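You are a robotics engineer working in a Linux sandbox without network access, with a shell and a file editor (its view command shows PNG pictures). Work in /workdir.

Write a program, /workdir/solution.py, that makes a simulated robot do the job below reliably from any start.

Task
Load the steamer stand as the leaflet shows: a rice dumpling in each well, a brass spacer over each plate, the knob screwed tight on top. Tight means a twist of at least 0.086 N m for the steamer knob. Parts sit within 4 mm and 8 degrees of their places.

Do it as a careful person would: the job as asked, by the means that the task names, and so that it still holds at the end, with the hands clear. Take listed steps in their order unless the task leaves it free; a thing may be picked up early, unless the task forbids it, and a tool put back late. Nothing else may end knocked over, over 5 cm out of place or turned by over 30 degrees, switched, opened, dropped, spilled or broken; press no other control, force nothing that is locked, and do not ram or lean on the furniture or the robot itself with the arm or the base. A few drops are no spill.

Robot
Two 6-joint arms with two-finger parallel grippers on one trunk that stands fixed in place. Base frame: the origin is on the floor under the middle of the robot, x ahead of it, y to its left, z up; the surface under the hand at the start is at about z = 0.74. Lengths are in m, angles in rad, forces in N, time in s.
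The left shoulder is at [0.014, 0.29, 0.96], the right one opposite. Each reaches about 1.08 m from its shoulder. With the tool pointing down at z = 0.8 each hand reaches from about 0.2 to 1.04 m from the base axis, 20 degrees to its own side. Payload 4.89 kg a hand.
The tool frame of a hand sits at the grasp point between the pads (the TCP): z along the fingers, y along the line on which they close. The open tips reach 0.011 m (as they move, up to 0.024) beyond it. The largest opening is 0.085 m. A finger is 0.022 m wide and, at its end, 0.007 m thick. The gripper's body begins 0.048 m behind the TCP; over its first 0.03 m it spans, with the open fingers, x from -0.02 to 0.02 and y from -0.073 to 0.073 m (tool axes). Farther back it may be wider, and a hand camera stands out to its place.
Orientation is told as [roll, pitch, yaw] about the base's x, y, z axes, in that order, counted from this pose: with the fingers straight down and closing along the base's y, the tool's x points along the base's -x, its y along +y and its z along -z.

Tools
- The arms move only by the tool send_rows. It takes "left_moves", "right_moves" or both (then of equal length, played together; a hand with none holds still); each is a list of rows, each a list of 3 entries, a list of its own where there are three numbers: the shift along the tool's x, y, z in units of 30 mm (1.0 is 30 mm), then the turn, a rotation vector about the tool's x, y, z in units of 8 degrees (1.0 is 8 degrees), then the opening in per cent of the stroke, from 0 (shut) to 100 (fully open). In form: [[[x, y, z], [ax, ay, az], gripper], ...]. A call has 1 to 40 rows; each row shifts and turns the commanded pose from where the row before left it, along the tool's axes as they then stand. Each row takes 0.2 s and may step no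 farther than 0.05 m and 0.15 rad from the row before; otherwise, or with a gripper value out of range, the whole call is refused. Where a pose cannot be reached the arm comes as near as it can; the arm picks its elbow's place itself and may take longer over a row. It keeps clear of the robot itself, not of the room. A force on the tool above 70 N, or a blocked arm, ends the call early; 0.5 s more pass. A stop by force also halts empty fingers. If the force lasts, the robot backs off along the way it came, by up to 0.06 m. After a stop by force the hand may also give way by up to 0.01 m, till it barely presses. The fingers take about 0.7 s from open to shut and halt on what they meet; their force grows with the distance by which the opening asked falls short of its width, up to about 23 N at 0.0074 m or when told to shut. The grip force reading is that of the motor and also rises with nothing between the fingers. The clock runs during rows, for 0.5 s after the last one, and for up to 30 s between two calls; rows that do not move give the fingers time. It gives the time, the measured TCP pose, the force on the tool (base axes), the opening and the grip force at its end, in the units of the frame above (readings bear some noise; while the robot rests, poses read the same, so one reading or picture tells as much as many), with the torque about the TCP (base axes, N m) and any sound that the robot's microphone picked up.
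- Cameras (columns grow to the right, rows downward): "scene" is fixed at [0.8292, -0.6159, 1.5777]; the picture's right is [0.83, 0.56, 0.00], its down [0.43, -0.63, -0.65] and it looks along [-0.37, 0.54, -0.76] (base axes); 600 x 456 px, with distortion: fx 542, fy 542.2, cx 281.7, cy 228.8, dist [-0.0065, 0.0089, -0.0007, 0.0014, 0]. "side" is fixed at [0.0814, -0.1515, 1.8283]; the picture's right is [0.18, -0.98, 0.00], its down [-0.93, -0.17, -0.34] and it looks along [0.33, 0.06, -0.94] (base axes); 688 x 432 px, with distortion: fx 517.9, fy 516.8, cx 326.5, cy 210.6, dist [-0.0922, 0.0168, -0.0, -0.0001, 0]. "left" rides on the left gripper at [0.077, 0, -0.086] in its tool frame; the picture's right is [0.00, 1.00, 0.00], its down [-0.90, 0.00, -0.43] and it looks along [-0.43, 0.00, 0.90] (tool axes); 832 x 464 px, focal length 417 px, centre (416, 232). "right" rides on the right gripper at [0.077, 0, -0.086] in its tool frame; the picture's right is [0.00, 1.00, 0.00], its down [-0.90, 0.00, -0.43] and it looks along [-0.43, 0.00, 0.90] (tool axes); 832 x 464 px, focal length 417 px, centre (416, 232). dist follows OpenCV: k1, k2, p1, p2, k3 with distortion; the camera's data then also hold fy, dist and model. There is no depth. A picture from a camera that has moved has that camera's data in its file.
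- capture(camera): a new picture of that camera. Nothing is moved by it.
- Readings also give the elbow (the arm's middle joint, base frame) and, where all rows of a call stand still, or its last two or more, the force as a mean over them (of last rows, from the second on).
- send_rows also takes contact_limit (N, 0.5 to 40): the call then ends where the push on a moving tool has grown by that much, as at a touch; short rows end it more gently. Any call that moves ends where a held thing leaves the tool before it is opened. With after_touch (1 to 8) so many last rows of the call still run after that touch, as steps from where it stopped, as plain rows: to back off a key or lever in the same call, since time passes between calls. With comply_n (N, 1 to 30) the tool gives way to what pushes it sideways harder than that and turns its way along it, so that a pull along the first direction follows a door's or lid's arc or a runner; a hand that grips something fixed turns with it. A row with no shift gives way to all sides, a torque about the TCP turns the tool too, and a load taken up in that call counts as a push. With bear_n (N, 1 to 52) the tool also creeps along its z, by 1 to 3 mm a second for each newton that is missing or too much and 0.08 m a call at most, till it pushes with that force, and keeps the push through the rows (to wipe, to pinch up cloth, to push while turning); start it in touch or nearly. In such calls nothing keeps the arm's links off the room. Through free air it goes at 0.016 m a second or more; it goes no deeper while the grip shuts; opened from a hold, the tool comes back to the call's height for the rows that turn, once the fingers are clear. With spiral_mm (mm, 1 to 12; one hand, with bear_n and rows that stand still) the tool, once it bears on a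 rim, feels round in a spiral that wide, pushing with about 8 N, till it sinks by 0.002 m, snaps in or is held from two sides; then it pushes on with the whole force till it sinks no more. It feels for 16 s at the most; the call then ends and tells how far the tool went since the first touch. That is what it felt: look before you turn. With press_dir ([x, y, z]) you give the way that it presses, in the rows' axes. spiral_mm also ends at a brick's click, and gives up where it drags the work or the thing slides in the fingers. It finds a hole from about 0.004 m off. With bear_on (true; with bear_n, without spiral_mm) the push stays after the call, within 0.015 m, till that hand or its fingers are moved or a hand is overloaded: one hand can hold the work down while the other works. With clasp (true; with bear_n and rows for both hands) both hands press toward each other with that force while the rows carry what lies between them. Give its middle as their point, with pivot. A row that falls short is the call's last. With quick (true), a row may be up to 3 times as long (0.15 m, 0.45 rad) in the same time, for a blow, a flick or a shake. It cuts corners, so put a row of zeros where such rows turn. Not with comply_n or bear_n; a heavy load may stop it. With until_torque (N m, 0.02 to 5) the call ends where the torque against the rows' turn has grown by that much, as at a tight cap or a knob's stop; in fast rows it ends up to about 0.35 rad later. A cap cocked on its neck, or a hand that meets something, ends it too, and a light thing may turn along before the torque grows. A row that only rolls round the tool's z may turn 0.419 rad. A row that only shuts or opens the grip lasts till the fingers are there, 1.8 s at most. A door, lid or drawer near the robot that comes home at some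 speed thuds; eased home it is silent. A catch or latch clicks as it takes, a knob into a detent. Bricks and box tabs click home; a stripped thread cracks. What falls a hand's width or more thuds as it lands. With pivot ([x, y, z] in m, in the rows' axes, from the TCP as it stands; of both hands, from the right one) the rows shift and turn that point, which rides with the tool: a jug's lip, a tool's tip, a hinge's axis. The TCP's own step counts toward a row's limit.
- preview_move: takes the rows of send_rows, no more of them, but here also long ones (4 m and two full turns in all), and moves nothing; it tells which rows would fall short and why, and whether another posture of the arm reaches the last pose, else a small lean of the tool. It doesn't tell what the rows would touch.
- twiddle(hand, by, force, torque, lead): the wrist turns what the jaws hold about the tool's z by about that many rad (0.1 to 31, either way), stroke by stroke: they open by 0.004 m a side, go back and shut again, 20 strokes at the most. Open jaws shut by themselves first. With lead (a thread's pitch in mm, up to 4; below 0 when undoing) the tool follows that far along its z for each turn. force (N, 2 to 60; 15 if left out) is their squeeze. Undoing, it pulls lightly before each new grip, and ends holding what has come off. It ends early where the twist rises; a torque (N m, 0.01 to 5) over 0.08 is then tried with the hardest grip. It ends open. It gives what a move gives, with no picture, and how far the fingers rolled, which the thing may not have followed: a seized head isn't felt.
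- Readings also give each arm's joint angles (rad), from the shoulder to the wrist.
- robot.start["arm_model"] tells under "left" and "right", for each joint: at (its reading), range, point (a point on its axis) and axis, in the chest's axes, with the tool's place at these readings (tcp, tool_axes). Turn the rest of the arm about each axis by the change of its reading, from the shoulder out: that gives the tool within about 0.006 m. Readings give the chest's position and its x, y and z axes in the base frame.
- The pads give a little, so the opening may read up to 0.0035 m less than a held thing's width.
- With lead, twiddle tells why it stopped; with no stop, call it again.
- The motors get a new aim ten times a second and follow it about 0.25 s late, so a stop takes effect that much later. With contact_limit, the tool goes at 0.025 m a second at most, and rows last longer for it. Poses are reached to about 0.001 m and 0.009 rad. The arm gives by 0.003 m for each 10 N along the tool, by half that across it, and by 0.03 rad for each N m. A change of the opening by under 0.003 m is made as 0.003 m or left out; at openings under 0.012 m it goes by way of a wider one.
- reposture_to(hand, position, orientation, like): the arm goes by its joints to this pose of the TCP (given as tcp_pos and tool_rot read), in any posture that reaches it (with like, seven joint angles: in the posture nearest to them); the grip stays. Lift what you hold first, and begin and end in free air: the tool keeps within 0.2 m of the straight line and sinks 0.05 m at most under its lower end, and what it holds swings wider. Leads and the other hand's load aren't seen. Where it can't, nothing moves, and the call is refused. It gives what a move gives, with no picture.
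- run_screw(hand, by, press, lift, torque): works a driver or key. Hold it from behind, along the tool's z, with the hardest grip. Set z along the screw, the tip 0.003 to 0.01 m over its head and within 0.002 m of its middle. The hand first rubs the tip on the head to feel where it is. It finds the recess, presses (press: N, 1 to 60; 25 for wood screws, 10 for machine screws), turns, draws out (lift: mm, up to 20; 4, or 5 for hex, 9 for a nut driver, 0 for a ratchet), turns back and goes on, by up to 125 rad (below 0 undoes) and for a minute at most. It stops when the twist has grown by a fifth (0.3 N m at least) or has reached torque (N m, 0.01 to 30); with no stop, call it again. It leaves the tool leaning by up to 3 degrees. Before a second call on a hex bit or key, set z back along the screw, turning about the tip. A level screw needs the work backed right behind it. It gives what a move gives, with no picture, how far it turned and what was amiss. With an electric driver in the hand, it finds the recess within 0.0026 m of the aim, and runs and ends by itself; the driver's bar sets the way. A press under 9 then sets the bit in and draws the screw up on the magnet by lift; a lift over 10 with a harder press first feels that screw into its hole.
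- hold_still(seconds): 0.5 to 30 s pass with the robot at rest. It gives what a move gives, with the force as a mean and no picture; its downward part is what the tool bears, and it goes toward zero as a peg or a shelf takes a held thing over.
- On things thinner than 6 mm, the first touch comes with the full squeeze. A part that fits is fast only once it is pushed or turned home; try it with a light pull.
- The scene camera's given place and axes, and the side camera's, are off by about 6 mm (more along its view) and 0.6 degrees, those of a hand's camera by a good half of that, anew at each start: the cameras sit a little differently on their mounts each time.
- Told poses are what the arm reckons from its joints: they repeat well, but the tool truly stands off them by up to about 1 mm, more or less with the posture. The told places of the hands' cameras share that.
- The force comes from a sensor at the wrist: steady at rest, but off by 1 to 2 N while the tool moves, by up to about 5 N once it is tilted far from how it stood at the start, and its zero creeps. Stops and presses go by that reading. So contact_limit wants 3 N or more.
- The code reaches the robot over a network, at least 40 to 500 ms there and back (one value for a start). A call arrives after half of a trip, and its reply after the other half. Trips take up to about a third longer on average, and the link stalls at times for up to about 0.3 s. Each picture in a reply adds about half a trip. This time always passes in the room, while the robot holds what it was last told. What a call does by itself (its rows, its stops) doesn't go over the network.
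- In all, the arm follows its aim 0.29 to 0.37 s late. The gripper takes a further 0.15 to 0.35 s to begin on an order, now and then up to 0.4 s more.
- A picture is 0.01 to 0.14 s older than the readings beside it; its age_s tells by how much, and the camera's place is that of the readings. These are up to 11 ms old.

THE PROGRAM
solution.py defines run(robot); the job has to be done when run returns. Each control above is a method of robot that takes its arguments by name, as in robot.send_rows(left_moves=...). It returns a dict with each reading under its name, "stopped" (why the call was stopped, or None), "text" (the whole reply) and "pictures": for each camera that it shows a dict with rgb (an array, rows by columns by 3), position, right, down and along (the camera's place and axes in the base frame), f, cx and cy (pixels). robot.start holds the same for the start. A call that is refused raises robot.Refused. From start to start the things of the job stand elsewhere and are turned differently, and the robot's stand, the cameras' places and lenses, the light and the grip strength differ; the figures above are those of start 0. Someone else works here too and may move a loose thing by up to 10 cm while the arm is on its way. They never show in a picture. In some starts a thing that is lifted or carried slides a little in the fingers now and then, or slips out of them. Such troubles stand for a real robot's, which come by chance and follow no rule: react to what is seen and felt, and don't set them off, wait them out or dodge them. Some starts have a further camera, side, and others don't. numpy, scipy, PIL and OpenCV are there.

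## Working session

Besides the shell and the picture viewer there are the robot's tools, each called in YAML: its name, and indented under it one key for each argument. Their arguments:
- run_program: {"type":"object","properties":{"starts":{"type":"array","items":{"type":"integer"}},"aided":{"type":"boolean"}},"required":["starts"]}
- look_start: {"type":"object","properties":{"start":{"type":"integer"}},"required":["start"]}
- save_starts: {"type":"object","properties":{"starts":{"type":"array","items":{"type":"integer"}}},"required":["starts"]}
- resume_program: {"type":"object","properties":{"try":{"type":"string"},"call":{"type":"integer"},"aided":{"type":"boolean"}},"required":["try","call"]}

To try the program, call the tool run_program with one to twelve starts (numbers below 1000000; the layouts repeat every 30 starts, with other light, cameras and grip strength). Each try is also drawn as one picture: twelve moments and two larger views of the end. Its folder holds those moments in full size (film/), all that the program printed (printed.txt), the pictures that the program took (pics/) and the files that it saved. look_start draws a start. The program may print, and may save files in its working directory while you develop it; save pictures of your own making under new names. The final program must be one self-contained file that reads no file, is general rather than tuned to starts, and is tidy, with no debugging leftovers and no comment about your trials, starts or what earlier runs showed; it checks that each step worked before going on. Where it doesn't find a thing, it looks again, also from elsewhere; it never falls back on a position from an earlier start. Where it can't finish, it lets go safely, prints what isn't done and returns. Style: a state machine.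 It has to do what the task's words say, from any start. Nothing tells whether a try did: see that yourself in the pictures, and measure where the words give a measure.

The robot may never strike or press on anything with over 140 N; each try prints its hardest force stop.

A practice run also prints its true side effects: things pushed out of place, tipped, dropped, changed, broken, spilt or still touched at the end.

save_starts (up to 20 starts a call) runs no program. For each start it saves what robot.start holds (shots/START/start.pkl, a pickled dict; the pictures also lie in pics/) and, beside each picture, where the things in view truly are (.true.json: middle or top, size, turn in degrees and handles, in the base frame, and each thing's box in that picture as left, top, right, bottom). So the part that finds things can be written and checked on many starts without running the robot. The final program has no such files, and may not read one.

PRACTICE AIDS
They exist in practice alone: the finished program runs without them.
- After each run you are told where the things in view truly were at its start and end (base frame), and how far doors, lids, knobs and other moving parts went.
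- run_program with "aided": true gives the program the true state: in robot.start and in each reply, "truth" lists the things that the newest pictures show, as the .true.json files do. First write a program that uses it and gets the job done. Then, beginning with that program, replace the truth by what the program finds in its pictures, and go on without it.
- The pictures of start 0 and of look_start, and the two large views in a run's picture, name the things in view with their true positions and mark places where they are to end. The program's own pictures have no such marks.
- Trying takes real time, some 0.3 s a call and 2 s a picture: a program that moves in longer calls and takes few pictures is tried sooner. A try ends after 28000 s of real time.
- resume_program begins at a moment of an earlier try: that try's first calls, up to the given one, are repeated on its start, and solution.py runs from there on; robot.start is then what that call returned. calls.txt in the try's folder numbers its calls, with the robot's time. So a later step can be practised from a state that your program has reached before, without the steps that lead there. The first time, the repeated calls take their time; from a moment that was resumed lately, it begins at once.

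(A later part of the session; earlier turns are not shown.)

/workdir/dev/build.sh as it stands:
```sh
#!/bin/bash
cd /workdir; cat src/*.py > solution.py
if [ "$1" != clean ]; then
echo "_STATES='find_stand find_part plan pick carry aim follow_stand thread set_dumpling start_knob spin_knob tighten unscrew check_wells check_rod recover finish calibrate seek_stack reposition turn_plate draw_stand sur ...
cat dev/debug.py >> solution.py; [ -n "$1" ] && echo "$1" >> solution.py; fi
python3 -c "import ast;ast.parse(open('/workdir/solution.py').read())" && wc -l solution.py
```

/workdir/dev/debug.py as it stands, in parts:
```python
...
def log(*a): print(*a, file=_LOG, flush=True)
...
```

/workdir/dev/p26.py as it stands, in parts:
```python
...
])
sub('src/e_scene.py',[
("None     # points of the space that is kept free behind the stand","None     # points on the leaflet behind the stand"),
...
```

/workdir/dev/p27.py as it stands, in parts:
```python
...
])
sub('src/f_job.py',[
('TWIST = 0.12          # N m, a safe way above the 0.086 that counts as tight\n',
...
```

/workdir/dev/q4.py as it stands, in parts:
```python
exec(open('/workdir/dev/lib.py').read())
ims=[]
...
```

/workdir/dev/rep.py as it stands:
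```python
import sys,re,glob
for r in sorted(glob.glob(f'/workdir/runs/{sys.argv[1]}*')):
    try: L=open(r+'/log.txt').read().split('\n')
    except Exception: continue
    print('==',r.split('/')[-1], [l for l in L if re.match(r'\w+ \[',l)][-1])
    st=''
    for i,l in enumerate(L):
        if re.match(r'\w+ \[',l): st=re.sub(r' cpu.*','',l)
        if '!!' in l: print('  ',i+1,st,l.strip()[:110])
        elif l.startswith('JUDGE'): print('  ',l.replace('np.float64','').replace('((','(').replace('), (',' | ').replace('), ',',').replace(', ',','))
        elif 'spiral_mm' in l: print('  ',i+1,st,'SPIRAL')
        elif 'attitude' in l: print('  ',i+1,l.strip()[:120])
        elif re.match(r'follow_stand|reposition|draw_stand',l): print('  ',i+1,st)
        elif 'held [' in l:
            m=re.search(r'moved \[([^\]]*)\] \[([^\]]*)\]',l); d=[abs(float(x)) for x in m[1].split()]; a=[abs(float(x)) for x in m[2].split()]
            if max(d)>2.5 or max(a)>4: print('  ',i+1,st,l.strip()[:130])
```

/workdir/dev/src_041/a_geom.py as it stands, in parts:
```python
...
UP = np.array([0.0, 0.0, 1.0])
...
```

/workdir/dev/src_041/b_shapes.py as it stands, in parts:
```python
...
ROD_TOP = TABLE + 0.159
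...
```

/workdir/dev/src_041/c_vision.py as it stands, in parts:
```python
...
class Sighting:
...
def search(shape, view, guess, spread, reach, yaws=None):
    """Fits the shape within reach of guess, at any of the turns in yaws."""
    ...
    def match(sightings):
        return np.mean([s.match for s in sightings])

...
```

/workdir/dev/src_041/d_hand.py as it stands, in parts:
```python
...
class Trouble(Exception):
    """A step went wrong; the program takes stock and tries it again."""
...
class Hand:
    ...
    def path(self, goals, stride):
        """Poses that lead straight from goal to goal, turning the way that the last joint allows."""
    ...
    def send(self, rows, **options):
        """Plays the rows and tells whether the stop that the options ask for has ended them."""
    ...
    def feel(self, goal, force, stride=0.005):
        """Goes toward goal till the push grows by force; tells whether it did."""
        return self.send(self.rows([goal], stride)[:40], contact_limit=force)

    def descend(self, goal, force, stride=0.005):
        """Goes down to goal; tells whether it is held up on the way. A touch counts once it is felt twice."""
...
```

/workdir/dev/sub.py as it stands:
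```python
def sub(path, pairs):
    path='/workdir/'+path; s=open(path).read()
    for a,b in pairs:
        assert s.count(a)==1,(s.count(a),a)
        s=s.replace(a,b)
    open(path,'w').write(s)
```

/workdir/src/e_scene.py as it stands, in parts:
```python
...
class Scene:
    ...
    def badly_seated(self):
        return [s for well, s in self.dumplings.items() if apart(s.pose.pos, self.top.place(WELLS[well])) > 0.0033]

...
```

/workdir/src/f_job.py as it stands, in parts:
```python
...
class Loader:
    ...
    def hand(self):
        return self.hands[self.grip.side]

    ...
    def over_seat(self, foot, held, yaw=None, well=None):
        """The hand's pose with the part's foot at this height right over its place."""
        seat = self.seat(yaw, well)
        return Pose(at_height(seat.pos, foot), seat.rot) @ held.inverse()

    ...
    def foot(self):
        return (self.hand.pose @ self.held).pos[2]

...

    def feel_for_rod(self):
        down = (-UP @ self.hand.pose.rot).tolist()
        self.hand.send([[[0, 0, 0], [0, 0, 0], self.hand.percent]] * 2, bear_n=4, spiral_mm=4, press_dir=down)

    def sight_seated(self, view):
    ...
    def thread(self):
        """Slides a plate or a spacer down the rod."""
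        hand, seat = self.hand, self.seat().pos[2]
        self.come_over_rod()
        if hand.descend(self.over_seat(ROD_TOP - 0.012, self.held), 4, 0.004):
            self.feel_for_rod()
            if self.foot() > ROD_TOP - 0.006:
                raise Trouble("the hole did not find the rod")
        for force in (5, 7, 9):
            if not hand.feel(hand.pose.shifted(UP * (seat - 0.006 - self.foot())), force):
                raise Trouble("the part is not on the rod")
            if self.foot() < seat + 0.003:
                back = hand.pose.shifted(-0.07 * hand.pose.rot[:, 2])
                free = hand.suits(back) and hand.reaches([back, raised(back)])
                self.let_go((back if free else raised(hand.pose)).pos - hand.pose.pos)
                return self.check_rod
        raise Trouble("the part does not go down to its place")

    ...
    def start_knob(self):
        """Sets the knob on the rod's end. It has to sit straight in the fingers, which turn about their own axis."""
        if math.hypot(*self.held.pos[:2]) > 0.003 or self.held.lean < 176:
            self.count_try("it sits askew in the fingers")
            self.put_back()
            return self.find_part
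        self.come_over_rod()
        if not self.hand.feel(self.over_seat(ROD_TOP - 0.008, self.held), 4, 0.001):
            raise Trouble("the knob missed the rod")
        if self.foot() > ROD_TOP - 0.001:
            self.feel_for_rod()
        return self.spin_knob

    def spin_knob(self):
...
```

```bash
cd /workdir; python3 dev/rep.py 044 | cut -c1-420; python3 dev/q3.py 44
```

```text
== 044_start333 finish [last check] t=802.8 call=478 cpu=54
   56 aim [plate 1] t=43.9 call=40 held [20.5 -0.1 33.7] moved [-0.5 -0.2 -0.1] [-0.2  0.4  5.8] err=[ 0.2  1.4 -0.1] tilt=1 dyaw=0.4
   445 carry [dumplings on plate 2] t=348.7 call=270 !! Trouble stopped in row 6 (right hand): the held thing left the tool
   782 start_knob [knob] t=587.4 call=453 SPIRAL
   JUDGE plates [(0.766,0,0 | 0.812,0,0 | 0.858,3,0)] dumplings [(0.5,0 | 1.1,0 | 0.7,1 | 0.5,1 | 0.5,0 | 0.7,0 | 0.5,1 | 0.9,0 | 0.8,0)] spacers [(0.789,1.0,0 | 0.835,1.0,0 | 0.881,0.0,0)]
== 044_start334 finish [last check] t=1004.0 call=494 cpu=55
   153 pick [dumplings on plate 1] t=157.1 call=101 !! Trouble the part is not where it was
   786 start_knob [knob] t=781.5 call=470 SPIRAL
   JUDGE plates [(0.766,0,0 | 0.812,-1,0 | 0.858,1,0)] dumplings [(0.5,0 | 0.7,1 | 2.4,3 | 1.6,1 | 0.6,0 | 0.8,0 | 0.4,0 | 0.3,0 | 1.5,1)] spacers [(0.789,0.0,0 | 0.835,0.0,0 | 0.881,0.0,0)]
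== 044_start336 finish [last check] t=898.8 call=525 cpu=75
   609 thread [plate 3] t=467.0 call=345 SPIRAL
   810 reposition [knob] t=637.9 call=464
   837 attitude m=0.90 lean=0 az=156 at [ 454.6 -211.8  761.3]
   JUDGE plates [(0.766,0,0 | 0.812,-1,0 | 0.858,-1,0)] dumplings [(0.9,0 | 1.3,0 | 0.4,0 | 1.6,1 | 0.7,0 | 0.7,0 | 0.9,0 | 0.7,0 | 0.9,0)] spacers [(0.789,1.0,0 | 0.835,1.0,0 | 0.881,1.0,0)]
== 044_start337 finish [last check] t=957.7 call=534 cpu=67
   344 pick [dumplings on plate 2] t=304.8 call=209 !! Trouble the part is not where it was
   785 reposition [knob] t=662.0 call=471
   812 attitude m=0.87 lean=1 az=96 at [ 461.  -207.3  761.2]
   JUDGE plates [(0.766,0,0 | 0.812,-2,0 | 0.858,1,0)] dumplings [(1.4,0 | 0.7,0 | 3.0,5 | 0.7,0 | 1.1,0 | 0.8,0 | 0.7,0 | 1.1,0 | 0.5,0)] spacers [(0.789,1.0,0 | 0.835,0.0,0 | 0.881,0.0,0)]
== 044_start338 finish [last check] t=984.5 call=552 cpu=89
   53 aim [plate 1] t=51.4 call=37 held [18.6  0.3 34.6] moved [0.5 0.  0.1] [ 0.6 -0.1 -8.3] err=[ 0.6 -1.   0.7] tilt=1 dyaw=-0.4
   342 carry [dumplings on plate 2] t=316.7 call=214 !! Trouble stopped in row 5 (right hand): the held thing left the tool
   561 carry [plate 3] t=501.4 call=344 !! Trouble stopped in row 7 (left hand): the held thing left the tool
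   718 attitude m=0.91 lean=3 az=-121 at [481.6  -6.9 758.1] err=[-0.5 -0.1  1.6] tilt=0
   782 attitude m=0.95 lean=1 az=105 at [ 254.8 -102.   753.2] err=[-0.2  1.   0.2] tilt=0
   JUDGE plates [(0.766,0,0 | 0.812,1,0 | 0.858,3,0)] dumplings [(0.8,0 | 1.1,1 | 0.8,0 | 0.6,0 | 0.4,0 | 1.0,0 | 0.5,0 | 0.7,0 | 0.3,0)] spacers [(0.789,0.0,0 | 0.835,0.0,0 | 0.881,1.0,0)]
== 044_start339 finish [last check] t=1016.9 call=545 cpu=71
   198 pick [dumplings on plate 1] t=177.1 call=127 !! Trouble the part is not where it was
   551 thread [spacer 2] t=488.0 call=326 SPIRAL
   811 reposition [knob] t=723.8 call=482
   838 attitude m=0.84 lean=1 az=122 at [ 445.6 -205.7  761.2]
   JUDGE plates [(0.766,0,0 | 0.812,0,0 | 0.858,1,0)] dumplings [(0.6,0 | 0.4,0 | 1.4,1 | 0.6,0 | 1.0,0 | 0.4,0 | 0.7,1 | 1.2,0 | 1.1,0)] spacers [(0.789,1.0,0 | 0.835,0.0,0 | 0.881,1.0,0)]
044_start333 knob touch +0.1 row8 Fz=1.0 after -1.6 in 8s dyaw=nan hand): it sank and bears again, or is held from two sides', 'the right t
044_start334 knob touch +0.0 row8 Fz=-0.2 after +0.3 in 16s dyaw=nan  touch': [-0.0086, -0.0022, 0.0003]}
044_start336 plate 3 touch -1.9 row3 Fz=-1.6 after -55.1 in 25s dyaw=-56.4 touch': [-0.0006, 0.0022, -0.0008]}
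044_start339 spacer 2 touch -2.0 row3 Fz=-1.5 after -56.7 in 9s dyaw=-0.2  touch': [0.0007, 0.0003, -0.055]}
{'plate': 19, 'spacer': 18, 'knob': 6}
```

```bash
cd /workdir; sed -n 776,792p runs/044_start334/log.txt | cut -c1-300; echo; grep -n "wells {" runs/044_start337/log.txt | cut -c1-170 | head -4; cat > dev/q5.py <<'E'
import re,glob,os,sys
import numpy as np
for d in sorted(glob.glob('/workdir/runs/0[2-9]*')):
    r=os.path.basename(d)
    if int(r[:3])<32 or not os.path.exists(d+'/log.txt'): continue
    L=open(d+'/log.txt').read().split('\n')
    P=lambda l: np.array([float(x) for x in re.search(r'\[([^\]]*)\]',l)[1].split()])
    for i,l in enumerate(L):
        if l.startswith('start_knob'):
            held=[k for k in L[i-8:i] if 'held [' in k]
            if not held: continue
            h=P(held[-1]); B=L[i+1:i+14]
            t=[k for k in B if 'contact_limit' in k]; tw=[k for k in B if 'fingers rolled' in k]; sp=[k for k in B if 'spiral' in k]
            end=[k for k in L[i:] if 'bear_on' in k]
            if not t or not end: continue
            top=[k for k in L[i-8:i] if 'top [' in k][-1]
            print(r[4:],f"held z {h[2]:.1f} foot-rodtop {P(t[0])[2]-h[2]-899:+.1f} Fz={re.search(r'Fz=(-?[0-9.]+)',t[0])[1]:>4} end {P(end[0])[2]-h[2]-890:+.1f} drop {P(t[0])[2]-P(end[0])[2]:.1f} topz {P(top)[2]-844:+.1f}", f"rolled {sum(float(re.search(r'rolled.: (-?[0-9.]+)',k)[1]) for k in tw):.1f}", 'SPIRAL' if sp else '')
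E
python3 dev/q5.py
```

```text
aim [knob] t=781.5 call=469 cpu=54
    #470 look right yaw=43
      fit knob m=0.76 sh=1.00 sp=0 p=[387.9  37.7 925.9] lean=0.7  OK
      held [ 0.9 -0.5 36.8] moved [-0.  -0.8  0.6] [-0.4  0.4  0. ] 
      fit plate m=0.88 sh=0.81 sp=11 p=[387.4  38.1 844.5] lean=0.3 err=[0.3 0.2 0.5] tilt=0 dyaw=0.5 OK
      top [387.4  38.2 844.4] yaw=-146.5 err=[0.4 0.2 0.4] tilt=0 dyaw=0.5
start_knob [knob] t=781.5 call=470 cpu=54
    #471 t=783.6 r [386.4  37.  950.7] w=30.0 g=20.8 Fz=-0.5 
    #472 t=785.2 r [386.5  38.6 939.9] w=30.0 g=20.8 Fz=-0.7 
    #473 t=787.8 r [386.7  38.8 934.9] w=30.0 g=20.7 Fz=-0.2 contact_limit=4 {'stopped': "stopped in row 8 (right hand): TOUCH; the commanded pose now lies on the row's line, as far along as the tool got"}
    #474 t=803.6 r [378.1  36.6 935.2] w=29.1 g=20.7 Fz=3.1 bear_n=4 spiral_mm=4 {'the right tool went since the first touch': [-0.0086, -0.0022, 0.0003]}
spin_knob [knob] t=803.6 call=474 cpu=54
    #475 t=846.3 r [380.8  38.  934.5] w=43.7 g=0.0 Fz=-0.4 hand=right by=10 force=15 torque=0.09 lead=1.0 {'fingers rolled': 10.001, 'strokes': 5}
    #476 t=889.3 r [380.2  37.4 932.9] w=42.8 g=0.1 Fz=-1.8 hand=right by=10 force=15 torque=0.09 lead=1.0 {'fingers rolled': 10.001, 'strokes': 5}
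    #477 t=931.8 r [380.4  37.7 931.2] w=43.7 g=0.1 Fz=-1.4 hand=right by=10 force=15 torque=0.09 lead=1.0 {'fingers rolled': 10.001, 'strokes': 5}
    #478 t=981.3 r [380.3  37.5 929.8] w=42.8 g=0.2 Fz=-1.0 hand=right by=10 force=15 torque=0.09 lead=1.0 {'stopped': 'the twist at the wrist rose to the torque asked for', 'fingers rolled': 7.47, 'strokes': 5}
tighten [knob] t=981.3 call=478 cpu=54

141:      wells {1: array([-0.5, -0.6,  0.3])} last 1
185:      wells {1: array([-0.6, -0.2,  0.1]), 2: array([ 0.7, -0.9, -0.1])} last 2
229:      wells {0: array([ 2.4,  1.4, -0.1]), 1: array([-0.3, -0.6, -0.1]), 2: array([ 0.9, -1.1,  0. ])} last 0
289:      wells {0: array([2.4, 2.1, 0. ]), 1: array([-0.5, -0.3,  0.4]), 2: array([ 0.7, -0.7,  0.1])} last None
start0 held z 35.3 foot-rodtop -1.9 Fz= 1.4 end +2.6 drop 4.5 topz +0.3 rolled 37.4 
start6 held z 35.9 foot-rodtop -1.3 Fz=-0.4 end +5.4 drop 2.3 topz -0.1 rolled 40.0 
start7 held z 35.8 foot-rodtop -1.4 Fz= 1.0 end +2.0 drop 5.6 topz +0.8 rolled 37.5 
start12 held z 36.2 foot-rodtop -1.2 Fz= 0.8 end +1.3 drop 6.5 topz +0.6 rolled 37.5 
start14 held z 37.0 foot-rodtop -2.5 Fz=-0.3 end +2.4 drop 4.1 topz -0.3 rolled 37.5 
start15 held z 36.6 foot-rodtop -1.5 Fz= 2.5 end +3.8 drop 3.7 topz +0.7 rolled 37.5 
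start16 held z 37.1 foot-rodtop -2.9 Fz= 0.6 end +3.9 drop 2.2 topz -0.6 rolled 37.5 
start17 held z 37.0 foot-rodtop -2.9 Fz=-3.6 end +6.4 drop -0.3 topz -1.0 rolled 40.2 
start8 held z 36.7 foot-rodtop -1.9 Fz= 1.5 end +5.2 drop 1.9 topz +0.6 rolled 37.5 
start18 held z 36.3 foot-rodtop -2.3 Fz= 0.9 end +2.4 drop 4.3 topz +0.2 rolled 37.7 
start19 held z 37.5 foot-rodtop -2.4 Fz= 0.7 end +3.2 drop 3.4 topz +0.2 rolled 37.5 
start20 held z 36.1 foot-rodtop -1.8 Fz= 1.1 end +3.0 drop 4.2 topz -0.4 rolled 37.5 
start21 held z 37.1 foot-rodtop -2.2 Fz= 1.1 end +3.9 drop 2.9 topz +0.3 rolled 37.7 
start22 held z 36.4 foot-rodtop -2.9 Fz= 1.1 end +1.8 drop 4.3 topz -0.2 rolled 37.9 
start24 held z 37.6 foot-rodtop -3.3 Fz=-0.4 end +3.7 drop 2.0 topz -0.7 rolled 37.4 
start25 held z 36.5 foot-rodtop -1.4 Fz= 0.2 end +2.5 drop 5.1 topz +0.4 rolled 38.3 
start26 held z 36.7 foot-rodtop -2.7 Fz= 0.7 end +3.0 drop 3.3 topz +0.1 rolled 37.5 
start27 held z 37.9 foot-rodtop -3.2 Fz=-0.1 end +2.6 drop 3.2 topz -0.7 rolled 37.7 
start28 held z 36.8 foot-rodtop -2.2 Fz= 0.3 end +0.7 drop 6.1 topz +0.5 rolled 37.4 
start29 held z 36.2 foot-rodtop -0.6 Fz= 0.4 end +5.2 drop 3.2 topz +0.6 rolled 37.7 SPIRAL
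start3 held z 37.4 foot-rodtop -2.5 Fz=-0.1 end +7.0 drop -0.5 topz -0.1 rolled 37.5 
start9 held z 37.5 foot-rodtop -2.8 Fz= 0.8 end +2.2 drop 4.0 topz -0.2 rolled 37.2 
start208 held z 37.7 foot-rodtop -2.7 Fz= 0.7 end +1.1 drop 5.2 topz -0.4 rolled 37.5 
start301 held z 37.0 foot-rodtop -2.7 Fz=-1.0 end +2.7 drop 3.6 topz -0.4 rolled 37.5 
start305 held z 37.2 foot-rodtop -2.2 Fz= 0.4 end -0.1 drop 6.9 topz -0.1 rolled 37.5 
start311 held z 37.5 foot-rodtop +0.6 Fz=-0.5 end +5.6 drop 4.0 topz -0.5 rolled 37.7 
start323 held z 36.7 foot-rodtop +0.0 Fz= 0.2 end +5.2 drop 3.8 topz -0.1 rolled 37.5 SPIRAL
start326 held z 37.9 foot-rodtop -2.2 Fz= 2.4 end +3.4 drop 3.4 topz -0.4 rolled 40.0 
start333 held z 36.9 foot-rodtop -0.3 Fz= 1.0 end +3.1 drop 5.6 topz +0.2 rolled 37.7 SPIRAL
start334 held z 36.8 foot-rodtop -0.9 Fz=-0.2 end +3.0 drop 5.1 topz +0.4 rolled 37.5 SPIRAL
start336 held z 35.8 foot-rodtop -2.2 Fz= 0.7 end +2.2 drop 4.6 topz +0.2 rolled 37.2 
start337 held z 36.8 foot-rodtop -2.0 Fz= 0.9 end +4.1 drop 2.9 topz -0.2 rolled 40.3 
start338 held z 37.7 foot-rodtop -2.9 Fz=-0.1 end -1.1 drop 7.2 topz -0.2 rolled 37.5 
start339 held z 37.4 foot-rodtop -2.0 Fz= 0.1 end +4.4 drop 2.6 topz +0.0 rolled 40.5 
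```

```bash
cd /workdir; python3 - <<'E'
import glob,re,numpy as np
O=[]
for d in sorted(glob.glob('/workdir/runs/0[3-9]*')):
    if int(d.split('/')[-1][:3])<34: continue
    try: L=open(d+'/log.txt').read().split('\n')
    except Exception: continue
    lab=''
    for l in L:
        if re.match(r'\w+ \[',l): lab=l.split(']')[0]
        if 'wells {' in l:
            W=eval(l.split('wells ')[1].split(' last')[0].replace('array','np.array'))
            last=l.split(' last ')[1].split()[0]
            if last!='None' and int(last) in W and 'dumpling' in lab: O.append((np.hypot(*W[int(last)][:2]),lab[-1],d[-12:]))
for t in '123':
    x=np.array([o[0] for o in O if o[1]==t]); print(t,len(x),np.percentile(x,[50,90,97]).round(1),[(x>k).sum() for k in (2,2.5,2.8,3.3)])
E
python3 - <<'E'
import sys; sys.path.insert(0,'/workdir/dev')
import os; os.chdir('/workdir')
from sub import sub
sub('src/e_scene.py',[('> 0.0033]','> 0.0028]')])
sub('src/f_job.py',[('''        if not self.hand.feel(self.over_seat(ROD_TOP - 0.008, self.held), 4, 0.001):
            raise Trouble("the knob missed the rod")
        if self.foot() > ROD_TOP - 0.001:
            self.feel_for_rod()
        return self.spin_knob
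''','''        for force in (4, 8):
            if not self.hand.feel(self.over_seat(ROD_TOP - 0.008, self.held), force, 0.001):
                raise Trouble("the knob missed the rod")
            if self.foot() < ROD_TOP - 0.001:
                return self.spin_knob
        self.feel_for_rod()
        return self.spin_knob
''')])
E
dev/build.sh; grep -n -B12 -A14 'SPIRAL\|spiral' runs/044_start336/log.txt | sed -n 8,26p | cut -c1-200
```

```text
1 95 [1.2 2.3 2.8] [np.int64(18), np.int64(5), np.int64(2), np.int64(0)]
2 93 [0.7 1.3 1.9] [np.int64(1), np.int64(1), np.int64(0), np.int64(0)]
3 93 [0.6 1.2 1.6] [np.int64(1), np.int64(0), np.int64(0), np.int64(0)]
2059 solution.py
604-thread [plate 3] t=467.0 call=345 cpu=48
605-    #346 t=472.1 l [460.3  53.3 950. ] w=22.1 g=33.3 Fz=-1.1 
606-    #347 t=473.2 l [460.2  53.2 941.8] w=22.1 g=33.4 Fz=-1.2 
607-    #348 t=474.6 l [460.2  53.1 935.9] w=22.1 g=32.5 Fz=-1.4 contact_limit=4 {'stopped': "stopped in row 4 (left hand): TOUCH; the commanded pose now lies on the row's line, as far along as the to
608-    #349 t=475.7 l [459.7  53.1 934.9] w=22.1 g=32.9 Fz=-1.6 contact_limit=4 {'stopped': "stopped in row 3 (left hand): TOUCH; the commanded pose now lies on the row's line, as far along as the to
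609:    #350 t=500.4 l [459.1  55.6 881.7] w=22.1 g=33.1 Fz=2.9 bear_n=4 spiral_mm=4 {'the left tool went since the first touch': [-0.0006, 0.0022, -0.0008]}
610-    #351 t=501.5 l [459.2  55.7 881.8] w=22.1 g=32.3 Fz=0.8 contact_limit=5 {'stopped': "stopped in row 2 (left hand): TOUCH; the commanded pose now lies on the row's line, as far along as the too
611-    #353 t=502.8 l [460.3  55.7 881.7] w=36.5 g=0.2 Fz=0.0 
612-    #354 t=504.3 l [418.4  46.9 936.7] w=36.5 g=0.0 Fz=-0.6 
613-check_rod [plate 3] t=504.3 call=354 cpu=48
614-    #355 look left yaw=11
615-      fit plate m=0.54 sh=1.00 sp=17 p=[462.6  56.5 844.8] lean=0.2 err=[-0.4  0.5  0.8] tilt=0 dyaw=0.6 OK
616-      fit plate m=0.87 sh=0.15 sp=1 p=[463.1  55.9 799.1] lean=0.7 err=[0.  0.7 1.1] tilt=0 dyaw=0.5 OK
617-      top [462.7  56.5 844.7] yaw=-146.4 err=[-0.3  0.5  0.7] tilt=0 dyaw=0.6
618-find_part [dumplings on plate 3] t=504.3 call=355 cpu=48
619-    #356 t=508.4 l [ 450.8  560.2 1078.5] w=36.5 g=0.1 Fz=-0.4 
620-    #358 t=511.1 r [ 374.3 -172.4 1049. ] w=85.1 g=0.0 Fz=-0.7 
621-    #359 look right yaw=0
622-      detect dumpling 1.00@0.494,-0.106 1.00@0.519,-0.157 0.94@0.332,-0.237
```

```bash
cd /workdir; python3 - <<'E'
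import sys; sys.path.insert(0,'/workdir/dev')
from sub import sub
sub('src/f_job.py',[('''        for force in (4, 8):
            if not self.hand.feel(self.over_seat(ROD_TOP - 0.008, self.held), force, 0.001):
                raise Trouble("the knob missed the rod")
            if self.foot() < ROD_TOP - 0.001:
                return self.spin_knob
        self.feel_for_rod()
        return self.spin_knob
''','''        if not self.hand.feel(self.over_seat(ROD_TOP - 0.008, self.held), 4, 0.001):
            raise Trouble("the knob missed the rod")
        self.ease_onto_rod(0.001)
        return self.spin_knob
'''),
('''    def feel_for_rod(self):
        down = (-UP @ self.hand.pose.rot).tolist()
        self.hand.send([[[0, 0, 0], [0, 0, 0], self.hand.percent]] * 2, bear_n=4, spiral_mm=4, press_dir=down)
''','''    def ease_onto_rod(self, depth):
        """Gets the held part so far down the rod's end: by a steady push, or else by feeling round for the hole."""
        hand = self.hand
        still, down = [[[0, 0, 0], [0, 0, 0], hand.percent]], (-UP @ hand.pose.rot).tolist()
        if self.foot() > ROD_TOP - depth:
            hand.send(5 * still, bear_n=6, press_dir=down)
        if self.foot() > ROD_TOP - depth:
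            hand.send(2 * still, bear_n=4, spiral_mm=4, press_dir=down)
'''),
('''        if hand.descend(self.over_seat(ROD_TOP - 0.012, self.held), 4, 0.004):
            self.feel_for_rod()
            if self.foot() > ROD_TOP - 0.006:
                raise Trouble("the hole did not find the rod")
''','''        hand.feel(self.over_seat(ROD_TOP - 0.012, self.held), 4, 0.004)
        self.ease_onto_rod(0.006)
        if self.foot() > ROD_TOP - 0.006:
            raise Trouble("the hole did not find the rod")
''')])
E
dev/build.sh; sed -i "s/elif 'spiral_mm' in l: print('  ',i+1,st,'SPIRAL')/elif 'spiral_mm' in l or 'bear_n=6' in l: print('  ',i+1,st,'SPIRAL' if 'spiral' in l else 'BEAR',re.search(r'\\\\[.*?\\\\]',L[i-1])[0],re.search(r'\\\\[.*?\\\\]',l)[0])/" dev/rep.py; grep -n BEAR dev/rep.py
```

```text
2061 solution.py
11:        elif 'spiral_mm' in l or 'bear_n=6' in l: print('  ',i+1,st,'SPIRAL' if 'spiral' in l else 'BEAR',re.search(r'\[.*?\]',L[i-1])[0],re.search(r'\[.*?\]',l)[0])
```

run_program:
  starts: [340,347,348,349,350,351]
  aided: true

```text
start 340: the program ran to its end; ended at 813 s after 483 calls; force stops 0; side effects: none; picture: runs/045_start340/film.png
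truly, at the start (base frame, m): steamer stand middle [0.513, 0.045, 0.819], turned -167.0 degrees; steamer plate middle [0.362, 0.398, 0.762], turned -91.0 degrees; rice dumpling middle [0.378, -0.096, 0.761], turned 150.0 degrees; rice dumpling middle [0.403, -0.177, 0.761], turned 124.0 degrees; rice dumpling middle [0.398, -0.249, 0.761], turned 161.0 degrees; brass spacer middle [0.33, -0.088, 0.753], turned 87.0 degrees; steamer plate middle [0.36, 0.228, 0.762], turned -71.0 degrees; rice dumpling middle [0.46, -0.113, 0.761], turned 6.0 degrees; rice dumpling middle [0.472, -0.181, 0.761], turned 124.0 degrees; rice dumpling middle [0.467, -0.253, 0.761], turned 161.0 degrees; brass spacer middle [0.327, -0.142, 0.753], turned 87.0 degrees; steamer plate middle [0.523, 0.311, 0.762], turned -51.0 degrees; rice dumpling middle [0.529, -0.112, 0.761], turned -24.0 degrees; rice dumpling middle [0.541, -0.185, 0.761], turned 124.0 degrees; rice dumpling middle [0.563, -0.264, 0.762], turned 173.0 degrees; brass spacer middle [0.323, -0.196, 0.753], turned 87.0 degrees
truly, at the end (base frame, m): steamer stand middle [0.51, 0.047, 0.819], turned -169.0 degrees; steamer plate middle [0.51, 0.047, 0.812], turned -61.0 degrees; rice dumpling middle [0.51, 0.089, 0.864], turned -170.0 degrees; rice dumpling middle [0.547, 0.068, 0.818], turned 134.0 degrees; rice dumpling middle [0.473, 0.024, 0.864], turned -179.0 degrees; steamer plate middle [0.51, 0.046, 0.858], turned -119.0 degrees; rice dumpling middle [0.511, 0.09, 0.772], turned -86.0 degrees; rice dumpling middle [0.509, 0.005, 0.818], turned -179.0 degrees; rice dumpling middle [0.474, 0.069, 0.818], turned 152.0 degrees; steamer plate middle [0.51, 0.047, 0.766], turned -121.0 degrees; rice dumpling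 middle [0.472, 0.026, 0.772], turned -17.0 degrees; rice dumpling middle [0.547, 0.025, 0.772], turned -108.0 degrees; rice dumpling middle [0.547, 0.027, 0.864], turned 163.0 degrees; brass spacer middle [0.51, 0.046, 0.881], turned 152.0 degrees; steamer knob middle [0.51, 0.047, 0.904], turned -21.0 degrees; folded red t-shirt middle [0.462, -0.569, 0.771], turned -89.0 degrees
plate 1: done
dumplings on plate 1: done
spacer 1: done
check of plate 1: done
plate 2: done
dumplings on plate 2: done
spacer 2: done
check of plate 2: done
plate 3: done
dumplings on plate 3: done
spacer 3: done
check of plate 3: done
knob: done
last check: done
The steamer stand is loaded; the knob was tightened with 0.16 N m.

start 347: the program ran to its end; ended at 942 s after 539 calls; force stops 0; side effects: none; picture: runs/045_start347/film.png
truly, at the start (base frame, m): steamer stand middle [0.427, 0.1, 0.819], turned -169.0 degrees; steamer plate middle [0.358, 0.456, 0.762], turned -87.0 degrees; rice dumpling middle [0.407, -0.031, 0.761], turned 83.0 degrees; rice dumpling middle [0.368, -0.105, 0.761], turned -72.0 degrees; rice dumpling middle [0.382, -0.222, 0.761], turned 15.0 degrees; brass spacer middle [0.321, -0.033, 0.753], turned 86.0 degrees; steamer plate middle [0.367, 0.286, 0.762], turned -67.0 degrees; rice dumpling middle [0.467, -0.056, 0.761], turned 86.0 degrees; rice dumpling middle [0.462, -0.128, 0.761], turned 123.0 degrees; rice dumpling middle [0.451, -0.214, 0.761], turned -86.0 degrees; brass spacer middle [0.317, -0.087, 0.753], turned 86.0 degrees; steamer plate middle [0.524, 0.379, 0.762], turned -47.0 degrees; rice dumpling middle [0.53, -0.032, 0.761], turned 102.0 degrees; rice dumpling middle [0.545, -0.121, 0.761], turned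 31.0 degrees; rice dumpling middle [0.516, -0.224, 0.761], turned 105.0 degrees; brass spacer middle [0.313, -0.141, 0.753], turned 86.0 degrees
truly, at the end (base frame, m): steamer stand middle [0.426, 0.104, 0.819], turned -171.0 degrees; steamer plate middle [0.426, 0.104, 0.812], turned -62.0 degrees; rice dumpling middle [0.425, 0.061, 0.818], turned 82.0 degrees; rice dumpling middle [0.464, 0.124, 0.818], turned -66.0 degrees; rice dumpling middle [0.426, 0.146, 0.864], turned -5.0 degrees; steamer plate middle [0.426, 0.104, 0.858], turned -120.0 degrees; rice dumpling middle [0.464, 0.082, 0.772], turned -179.0 degrees; rice dumpling middle [0.39, 0.083, 0.772], turned 146.0 degrees; rice dumpling middle [0.389, 0.083, 0.864], turned -105.0 degrees; steamer plate middle [0.427, 0.104, 0.766], turned -121.0 degrees; rice dumpling middle [0.39, 0.126, 0.818], turned 2.0 degrees; rice dumpling middle [0.428, 0.147, 0.772], turned -57.0 degrees; rice dumpling middle [0.463, 0.083, 0.864], turned 27.0 degrees; brass spacer middle [0.426, 0.103, 0.881], turned 156.0 degrees; steamer knob middle [0.426, 0.104, 0.904], turned -96.0 degrees; folded red t-shirt middle [0.462, -0.519, 0.771], turned -89.0 degrees
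plate 1: done
dumplings on plate 1: a dumpling is off the middle of its well
dumplings on plate 1: done
spacer 1: done
check of plate 1: done
plate 2: done
dumplings on plate 2: done
spacer 2: done
check of plate 2: done
plate 3: done
dumplings on plate 3: done
spacer 3: done
check of plate 3: done
knob: done
last check: done
The steamer stand is loaded; the knob was tightened with 0.18 N m.

start 348: the program ran to its end; ended at 953 s after 492 calls; force stops 0; side effects: none; picture: runs/045_start348/film.png
truly, at the start (base frame, m): steamer stand middle [0.487, -0.006, 0.819], turned -99.0 degrees; steamer plate middle [0.417, 0.353, 0.762], turned -90.0 degrees; rice dumpling middle [0.446, -0.128, 0.761], turned 17.0 degrees; rice dumpling middle [0.443, -0.233, 0.761], turned -94.0 degrees; rice dumpling middle [0.464, -0.323, 0.761], turned -14.0 degrees; brass spacer middle [0.392, -0.141, 0.753], turned 90.0 degrees; steamer plate middle [0.418, 0.183, 0.762], turned -70.0 degrees; rice dumpling middle [0.539, -0.153, 0.761], turned 90.0 degrees; rice dumpling middle [0.539, -0.225, 0.761], turned 127.0 degrees; rice dumpling middle [0.539, -0.297, 0.761], turned 164.0 degrees; brass spacer middle [0.36, -0.179, 0.753], turned -76.0 degrees; steamer plate middle [0.607, 0.208, 0.762], turned 176.0 degrees; rice dumpling middle [0.632, -0.155, 0.761], turned 90.0 degrees; rice dumpling middle [0.608, -0.225, 0.761], turned 127.0 degrees; rice dumpling middle [0.608, -0.297, 0.761], turned 164.0 degrees; brass spacer middle [0.392, -0.249, 0.753], turned 90.0 degrees
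truly, at the end (base frame, m): steamer stand middle [0.486, -0.005, 0.819], turned -101.0 degrees; steamer plate middle [0.486, -0.004, 0.858], turned -121.0 degrees; rice dumpling middle [0.487, 0.038, 0.864], turned 54.0 degrees; rice dumpling middle [0.449, -0.025, 0.864], turned -77.0 degrees; rice dumpling middle [0.523, -0.026, 0.864], turned 63.0 degrees; steamer plate middle [0.486, -0.004, 0.812], turned -63.0 degrees; rice dumpling middle [0.483, -0.047, 0.818], turned 145.0 degrees; rice dumpling middle [0.522, -0.027, 0.772], turned -67.0 degrees; steamer plate middle [0.486, -0.004, 0.766], turned 117.0 degrees; rice dumpling middle [0.45, 0.019, 0.818], turned 77.0 degrees; rice dumpling middle [0.524, 0.015, 0.818], turned 142.0 degrees; rice dumpling middle [0.448, -0.024, 0.772], turned -168.0 degrees; brass spacer middle [0.486, -0.005, 0.881], turned 152.0 degrees; steamer knob middle [0.486, -0.005, 0.904], turned -14.0 degrees; folded red t-shirt middle [0.512, -0.619, 0.771], turned -89.0 degrees; folded teal t-shirt middle [0.515, -0.614, 0.75], turned -91.0 degrees
plate 1: done
dumplings on plate 1: done
spacer 1: done
check of plate 1: done
plate 2: done
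dumplings on plate 2: done
spacer 2: done
check of plate 2: done
plate 3: done
dumplings on plate 3: done
spacer 3: done
check of plate 3: done
knob: done
last check: done
The steamer stand is loaded; the knob was tightened with 0.18 N m.

start 349: the program ran to its end; ended at 1076 s after 584 calls; force stops 0; side effects: none; picture: runs/045_start349/film.png
truly, at the start (base frame, m): steamer stand middle [0.456, 0.144, 0.819], turned 92.0 degrees; steamer plate middle [0.42, 0.497, 0.762], turned -87.0 degrees; rice dumpling middle [0.45, 0.015, 0.761], turned -28.0 degrees; rice dumpling middle [0.471, -0.081, 0.761], turned 139.0 degrees; rice dumpling middle [0.454, -0.16, 0.761], turned -10.0 degrees; brass spacer middle [0.357, -0.075, 0.753], turned 78.0 degrees; steamer plate middle [0.428, 0.327, 0.762], turned -67.0 degrees; rice dumpling middle [0.523, 0.004, 0.761], turned 102.0 degrees; rice dumpling middle [0.538, -0.067, 0.761], turned 139.0 degrees; rice dumpling middle [0.553, -0.137, 0.761], turned 176.0 degrees; brass spacer middle [0.415, -0.078, 0.753], turned -143.0 degrees; steamer plate middle [0.585, 0.419, 0.762], turned -47.0 degrees; rice dumpling middle [0.591, 0.018, 0.761], turned 102.0 degrees; rice dumpling middle [0.606, -0.053, 0.761], turned 139.0 degrees; rice dumpling middle [0.643, -0.119, 0.761], turned -134.0 degrees; brass spacer middle [0.337, 0.031, 0.749], turned -154.0 degrees
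truly, at the end (base frame, m): steamer stand middle [0.454, 0.145, 0.819], turned 90.0 degrees; steamer plate middle [0.455, 0.145, 0.858], turned 128.0 degrees; rice dumpling middle [0.421, 0.12, 0.864], turned -39.0 degrees; rice dumpling middle [0.46, 0.104, 0.818], turned -164.0 degrees; rice dumpling middle [0.415, 0.163, 0.818], turned -34.0 degrees; steamer plate middle [0.455, 0.146, 0.812], turned -173.0 degrees; rice dumpling middle [0.494, 0.129, 0.864], turned 72.0 degrees; rice dumpling middle [0.451, 0.188, 0.772], turned 46.0 degrees; rice dumpling middle [0.489, 0.171, 0.818], turned -166.0 degrees; steamer plate middle [0.454, 0.146, 0.766], turned -114.0 degrees; rice dumpling middle [0.42, 0.121, 0.772], turned 119.0 degrees; rice dumpling middle [0.494, 0.129, 0.772], turned -108.0 degrees; rice dumpling middle [0.449, 0.188, 0.864], turned -65.0 degrees; brass spacer middle [0.455, 0.145, 0.881], turned 160.0 degrees; steamer knob middle [0.454, 0.145, 0.904], turned -144.0 degrees; folded red t-shirt middle [0.512, -0.469, 0.771], turned -89.0 degrees
plate 1: done
dumplings on plate 1: the fingers do not hold the part
dumplings on plate 1: stopped in row 1 (right hand): the held thing left the tool
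dumplings on plate 1: stopped in row 1 (right hand): the held thing left the tool
dumplings on plate 1: done
spacer 1: done
check of plate 1: done
plate 2: done
dumplings on plate 2: stopped in row 1 (right hand): the held thing left the tool
dumplings on plate 2: stopped in row 1 (right hand): the held thing left the tool
dumplings on plate 2: done
spacer 2: done
check of plate 2: done
plate 3: its wells are out of line
plate 3: done
dumplings on plate 3: done
spacer 3: done
check of plate 3: done
knob: done
last check: done
The steamer stand is loaded; the knob was tightened with 0.17 N m.

start 350: the program ran to its end; ended at 1087 s after 517 calls; force stops 0; side effects: none; picture: runs/045_start350/film.png
truly, at the start (base frame, m): steamer stand middle [0.458, 0.004, 0.819], turned -93.0 degrees; steamer plate middle [0.365, 0.356, 0.762], turned -92.0 degrees; rice dumpling middle [0.386, -0.155, 0.761], turned 163.0 degrees; rice dumpling middle [0.395, -0.226, 0.761], turned 123.0 degrees; rice dumpling middle [0.401, -0.323, 0.761], turned 91.0 degrees; brass spacer middle [0.324, -0.136, 0.753], turned 86.0 degrees; steamer plate middle [0.36, 0.186, 0.762], turned -72.0 degrees; rice dumpling middle [0.469, -0.159, 0.761], turned 86.0 degrees; rice dumpling middle [0.464, -0.231, 0.761], turned 123.0 degrees; rice dumpling middle [0.458, -0.303, 0.761], turned 160.0 degrees; brass spacer middle [0.307, -0.174, 0.753], turned 87.0 degrees; steamer plate middle [0.525, 0.267, 0.762], turned -52.0 degrees; rice dumpling middle [0.538, -0.164, 0.761], turned 86.0 degrees; rice dumpling middle [0.533, -0.236, 0.761], turned 123.0 degrees; rice dumpling middle [0.527, -0.308, 0.761], turned 160.0 degrees; brass spacer middle [0.309,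 -0.215, 0.753], turned 95.0 degrees
truly, at the end (base frame, m): steamer stand middle [0.461, 0.004, 0.819], turned -93.0 degrees; steamer plate middle [0.461, 0.004, 0.812], turned -179.0 degrees; rice dumpling middle [0.424, -0.018, 0.772], turned 143.0 degrees; rice dumpling middle [0.458, 0.046, 0.864], turned 167.0 degrees; steamer plate middle [0.461, 0.004, 0.858], turned -117.0 degrees; rice dumpling middle [0.424, 0.024, 0.818], turned 56.0 degrees; rice dumpling middle [0.462, 0.046, 0.772], turned 41.0 degrees; rice dumpling middle [0.498, 0.025, 0.818], turned -168.0 degrees; brass spacer middle [0.461, 0.004, 0.881], turned 167.0 degrees; steamer plate middle [0.462, 0.004, 0.766], turned -120.0 degrees; rice dumpling middle [0.426, -0.019, 0.864], turned 108.0 degrees; rice dumpling middle [0.499, -0.016, 0.864], turned 104.0 degrees; steamer knob middle [0.461, 0.004, 0.904], turned 141.0 degrees; folded red t-shirt middle [0.462, -0.619, 0.771], turned -89.0 degrees; folded teal t-shirt middle [0.465, -0.614, 0.75], turned -91.0 degrees; blue napkin middle [0.642, 0.569, 0.754], its own corners [[0.664, 0.6, 0.741], [0.717, 0.548, 0.742], [0.69, 0.517, 0.749], [0.55, 0.652, 0.741]], 33% lying open
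plate 1: done
dumplings on plate 1: done
spacer 1: done
check of plate 1: done
plate 2: done
dumplings on plate 2: done
spacer 2: done
check of plate 2: done
plate 3: done
dumplings on plate 3: the part is not where it was
dumplings on plate 3: done
spacer 3: done
check of plate 3: done
knob: done
last check: done
The steamer stand is loaded; the knob was tightened with 0.18 N m.

start 351: the program ran to its end; ended at 1440 s after 748 calls; force stops 0; side effects: none; picture: runs/045_start351/film.png
truly, at the start (base frame, m): steamer stand middle [0.375, 0.056, 0.819], turned 126.0 degrees; steamer plate middle [0.31, 0.422, 0.762], turned -94.0 degrees; rice dumpling middle [0.37, -0.103, 0.761], turned 90.0 degrees; rice dumpling middle [0.37, -0.175, 0.761], turned 127.0 degrees; rice dumpling middle [0.37, -0.247, 0.761], turned 164.0 degrees; brass spacer middle [0.292, -0.091, 0.753], turned 90.0 degrees; steamer plate middle [0.298, 0.252, 0.762], turned -74.0 degrees; rice dumpling middle [0.431, -0.075, 0.761], turned 158.0 degrees; rice dumpling middle [0.433, -0.181, 0.761], turned 115.0 degrees; rice dumpling middle [0.439, -0.247, 0.761], turned 164.0 degrees; brass spacer middle [0.292, -0.145, 0.753], turned 90.0 degrees; steamer plate middle [0.504, 0.415, 0.762], turned -178.0 degrees; rice dumpling middle [0.535, -0.102, 0.761], turned 80.0 degrees; rice dumpling middle [0.508, -0.175, 0.761], turned 127.0 degrees; rice dumpling middle [0.508, -0.247, 0.761], turned 164.0 degrees; brass spacer middle [0.279, -0.192, 0.753], turned -67.0 degrees
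truly, at the end (base frame, m): steamer stand middle [0.374, 0.053, 0.819], turned 124.0 degrees; steamer plate middle [0.374, 0.053, 0.858], turned 116.0 degrees; rice dumpling middle [0.409, 0.029, 0.864], turned -69.0 degrees; rice dumpling middle [0.377, 0.095, 0.864], turned 122.0 degrees; steamer plate middle [0.374, 0.053, 0.812], turned 175.0 degrees; rice dumpling middle [0.339, 0.077, 0.818], turned 54.0 degrees; rice dumpling middle [0.37, 0.01, 0.818], turned 170.0 degrees; rice dumpling middle [0.38, 0.097, 0.772], turned 82.0 degrees; steamer plate middle [0.374, 0.053, 0.766], turned 114.0 degrees; rice dumpling middle [0.336, 0.034, 0.864], turned 126.0 degrees; brass spacer middle [0.374, 0.052, 0.881], turned -178.0 degrees; steamer knob middle [0.374, 0.053, 0.904], turned 42.0 degrees; folded red t-shirt middle [0.412, -0.569, 0.771], turned -89.0 degrees; folded teal t-shirt middle [0.415, -0.565, 0.75], turned -91.0 degrees; blue napkin middle [0.593, 0.619, 0.754], its own corners [[0.614, 0.649, 0.741], [0.668, 0.597, 0.742], [0.64, 0.567, 0.749], [0.501, 0.701, 0.741]], 33% lying open; steamer plate board middle [0.386, 0.331, 0.744], turned -94.0 degrees
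plate 1: done
dumplings on plate 1: stopped in row 12 (right hand): the held thing left the tool
dumplings on plate 1: a dumpling is off the middle of its well
dumplings on plate 1: the fingers do not hold the part
dumplings on plate 1: it is first set on a free spot of the tray
dumplings on plate 1: a dumpling is off the middle of its well
dumplings on plate 1: the fingers do not hold the part
dumplings on plate 1: done
spacer 1: done
check of plate 1: done
plate 2: done
dumplings on plate 2: done
spacer 2: done
check of plate 2: done
plate 3: done
dumplings on plate 3: it is first set on a free spot of the tray
dumplings on plate 3: done
spacer 3: done
check of plate 3: done
knob: done
last check: done
The steamer stand is loaded; the knob was tightened with 0.16 N m.
```

```bash
cd /workdir; python3 dev/rep.py 045 | cut -c1-420
```

```text
== 045_start340 finish [last check] t=808.2 call=480 cpu=53
   526 aim [plate 3] t=429.1 call=318 held [20.4  0.7 34.1] moved [ 0.1  1.  -0.3] [  0.7  -0.  -12. ] err=[0.9 1.3 1.4] tilt=0 dyaw=-0.3
   JUDGE plates [(0.766,0,0 | 0.812,0,0 | 0.858,2,0)] dumplings [(0.6,1 | 0.9,1 | 0.6,0 | 0.4,0 | 0.6,0 | 0.4,0 | 0.9,0 | 0.6,0 | 1.6,1)] spacers [(0.789,1.4,0 | 0.835,0.0,0 | 0.881,1.0,0)]
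== 045_start347 finish [last check] t=937.3 call=536 cpu=60
   53 aim [plate 1] t=47.3 call=37 held [19.6 -0.3 33.8] moved [-0.3 -0.2 -0.2] [-0.1 -0.4  8.6] err=[ 2.  -0.2  0.7] tilt=1 dyaw=0.4
   370 aim [plate 2] t=320.9 call=226 held [19.  -0.2 34.6] moved [ 0.6 -0.3  0.5] [-0.1 -0.8 -5.2] err=[2.  0.4 0.5] tilt=1 dyaw=0.3
   384 thread [plate 2] t=326.1 call=229 BEAR [423.2 104.7 936.2] [423.2 104.6 923.8]
   604 aim [plate 3] t=524.9 call=364 held [19.2  0.1 34.2] moved [ 0.8 -0.6  0. ] [-0.1 -0.  -4.1] err=[1.5 0.  0.2] tilt=0 dyaw=-0.3
   JUDGE plates [(0.766,0,0 | 0.812,-1,0 | 0.858,1,0)] dumplings [(0.6,0 | 0.4,0 | 0.6,0 | 0.7,0 | 0.5,0 | 0.5,0 | 0.5,0 | 0.3,0 | 0.3,0)] spacers [(0.789,1.0,0 | 0.835,1.4,0 | 0.881,1.4,0)]
== 045_start348 finish [last check] t=947.1 call=489 cpu=65
   56 aim [plate 1] t=55.5 call=40 held [19.8  0.4 34.5] moved [-0.5  0.5 -0.4] [-0.  -0.1 -8.5] err=[ 0.  -0.7  1.1] tilt=0 dyaw=-0.4
   68 thread [plate 1] t=58.5 call=43 BEAR [483.5  -1.5 936.6] [483.3  -1.9 931.1]
   565 thread [plate 3] t=525.1 call=330 BEAR [482.2  -5.8 937. ] [481.8  -6.2 930. ]
   JUDGE plates [(0.766,0,0 | 0.812,0,0 | 0.858,2,0)] dumplings [(1.0,1 | 0.4,1 | 0.7,0 | 1.0,0 | 0.4,0 | 0.3,0 | 0.6,0 | 0.4,0 | 0.6,0)] spacers [(0.789,1.0,0 | 0.835,0.0,0 | 0.881,1.0,0)]
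== 045_start349 finish [last check] t=1069.9 call=581 cpu=84
   137 carry [dumplings on plate 1] t=134.2 call=95 !! Trouble the fingers do not hold the part
   229 carry [dumplings on plate 1] t=239.1 call=164 !! Trouble stopped in row 1 (right hand): the held thing left the tool
   277 carry [dumplings on plate 1] t=284.4 call=193 !! Trouble stopped in row 1 (right hand): the held thing left the tool
   461 carry [dumplings on plate 2] t=454.1 call=300 !! Trouble stopped in row 1 (right hand): the held thing left the tool
   508 carry [dumplings on plate 2] t=494.3 call=328 !! Trouble stopped in row 1 (right hand): the held thing left the tool
   642 aim [plate 3] t=608.2 call=401 held [20.2 -0.2 34.2] moved [-0.2 -0.2 -0.2] [-0.1  0.2  7. ] err=[ 1.4 -0.1  0.9] tilt=0 dyaw=-0.2
   654 thread [plate 3] t=612.2 call=404 BEAR [450.8 149.3 937.9] [450.9 149.3 931. ]
   772 attitude m=0.90 lean=3 az=-95 at [523.3   2.4 758.6] err=[0.3 0.2 2.1] tilt=0
   JUDGE plates [(0.766,0,0 | 0.812,1,0 | 0.858,2,0)] dumplings [(1.5,1 | 0.4,0 | 1.2,1 | 0.3,0 | 1.0,0 | 0.6,0 | 1.3,0 | 0.4,0 | 0.9,0)] spacers [(0.789,1.0,0 | 0.835,1.0,0 | 0.881,1.4,0)]
== 045_start350 finish [last check] t=1080.5 call=514 cpu=60
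   309 aim [plate 2] t=342.4 call=193 held [18.7 -0.3 33.5] moved [ 0.  -0.7  0.3] [-0.1  0.4 -6.5] err=[ 0.6 -1.1  1.4] tilt=0 dyaw=-1.2
   321 thread [plate 2] t=345.7 call=196 BEAR [455.2   5.3 935.8] [454.8   5.5 931.9]
   322 thread [plate 2] t=345.7 call=196 SPIRAL [454.8   5.5 931.9] [455.2   5.7 852.1]
   684 pick [dumplings on plate 3] t=730.6 call=420 !! Trouble the part is not where it was
   JUDGE plates [(0.766,0,0 | 0.812,1,0 | 0.858,3,0)] dumplings [(0.8,0 | 1.4,2 | 0.5,0 | 0.6,0 | 1.1,0 | 0.6,0 | 0.9,1 | 0.7,0 | 0.7,0)] spacers [(0.789,1.0,0 | 0.835,1.4,0 | 0.881,1.0,0)]
== 045_start351 finish [last check] t=1434.5 call=745 cpu=166
   127 carry [dumplings on plate 1] t=134.4 call=92 !! Trouble stopped in row 12 (right hand): the held thing left the tool
   315 aim [dumplings on plate 1] t=313.9 call=203 !! Trouble the fingers do not hold the part
   344 attitude m=0.77 lean=5 az=-62 at [381.  100.2 769.5] err=[ 1.2 -1.1  1. ] tilt=4
   345 reposition [dumplings on plate 1] t=361.0 call=237
   446 aim [dumplings on plate 1] t=469.4 call=297 !! Trouble the fingers do not hold the part
   475 attitude m=0.78 lean=4 az=-105 at [381.1  99.4 769.4] err=[ 2.  -1.9  1.9] tilt=4
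   581 thread [plate 2] t=607.7 call=379 BEAR [372.3  57.6 936.7] [371.9  58.3 928.3]
   811 aim [plate 3] t=828.9 call=514 held [19.2  0.1 34.1] moved [-0.1  0.2 -0.2] [ 0.2  0.6 -7.3] err=[-0.4  0.3  0.8] tilt=0 dyaw=-0.5
   894 attitude m=0.95 lean=2 az=-106 at [ 362.5 -106.4  758.5] err=[ 1.5 -1.6  2. ] tilt=0
   950 attitude m=0.95 lean=144 az=-30 at [ 278.7 -245.1  763. ] err=[ 2.  -1.4 -0.6] tilt=143
   951 reposition [dumplings on plate 3] t=996.8 call=609
   984 attitude m=0.95 lean=3 az=-125 at [ 460.3 -197.5  758.7] err=[ 1.1 -1.7  2.2] tilt=0
   1056 thread [spacer 3] t=1128.9 call=680 BEAR [370.5  48.2 924.5] [370.2  48.4 921.3]
   1057 thread [spacer 3] t=1128.9 call=680 SPIRAL [370.2  48.4 921.3] [370.1  48.6 899.3]
   1092 attitude m=0.87 lean=1 az=-89 at [ 314.5 -270.7  760.9]
   1115 start_knob [knob] t=1200.7 call=719 BEAR [374.9  53.1 935.1] [375.2  53.4 934.3]
   JUDGE plates [(0.766,0,0 | 0.812,1,0 | 0.858,2,0)] dumplings [(0.3,0 | 2.3,4 | 1.9,2 | 0.4,0 | 0.7,0 | 1.1,0 | 0.3,0 | 0.4,0 | 0.4,0)] spacers [(0.789,1.0,0 | 0.835,1.0,0 | 0.881,1.0,0)]
```

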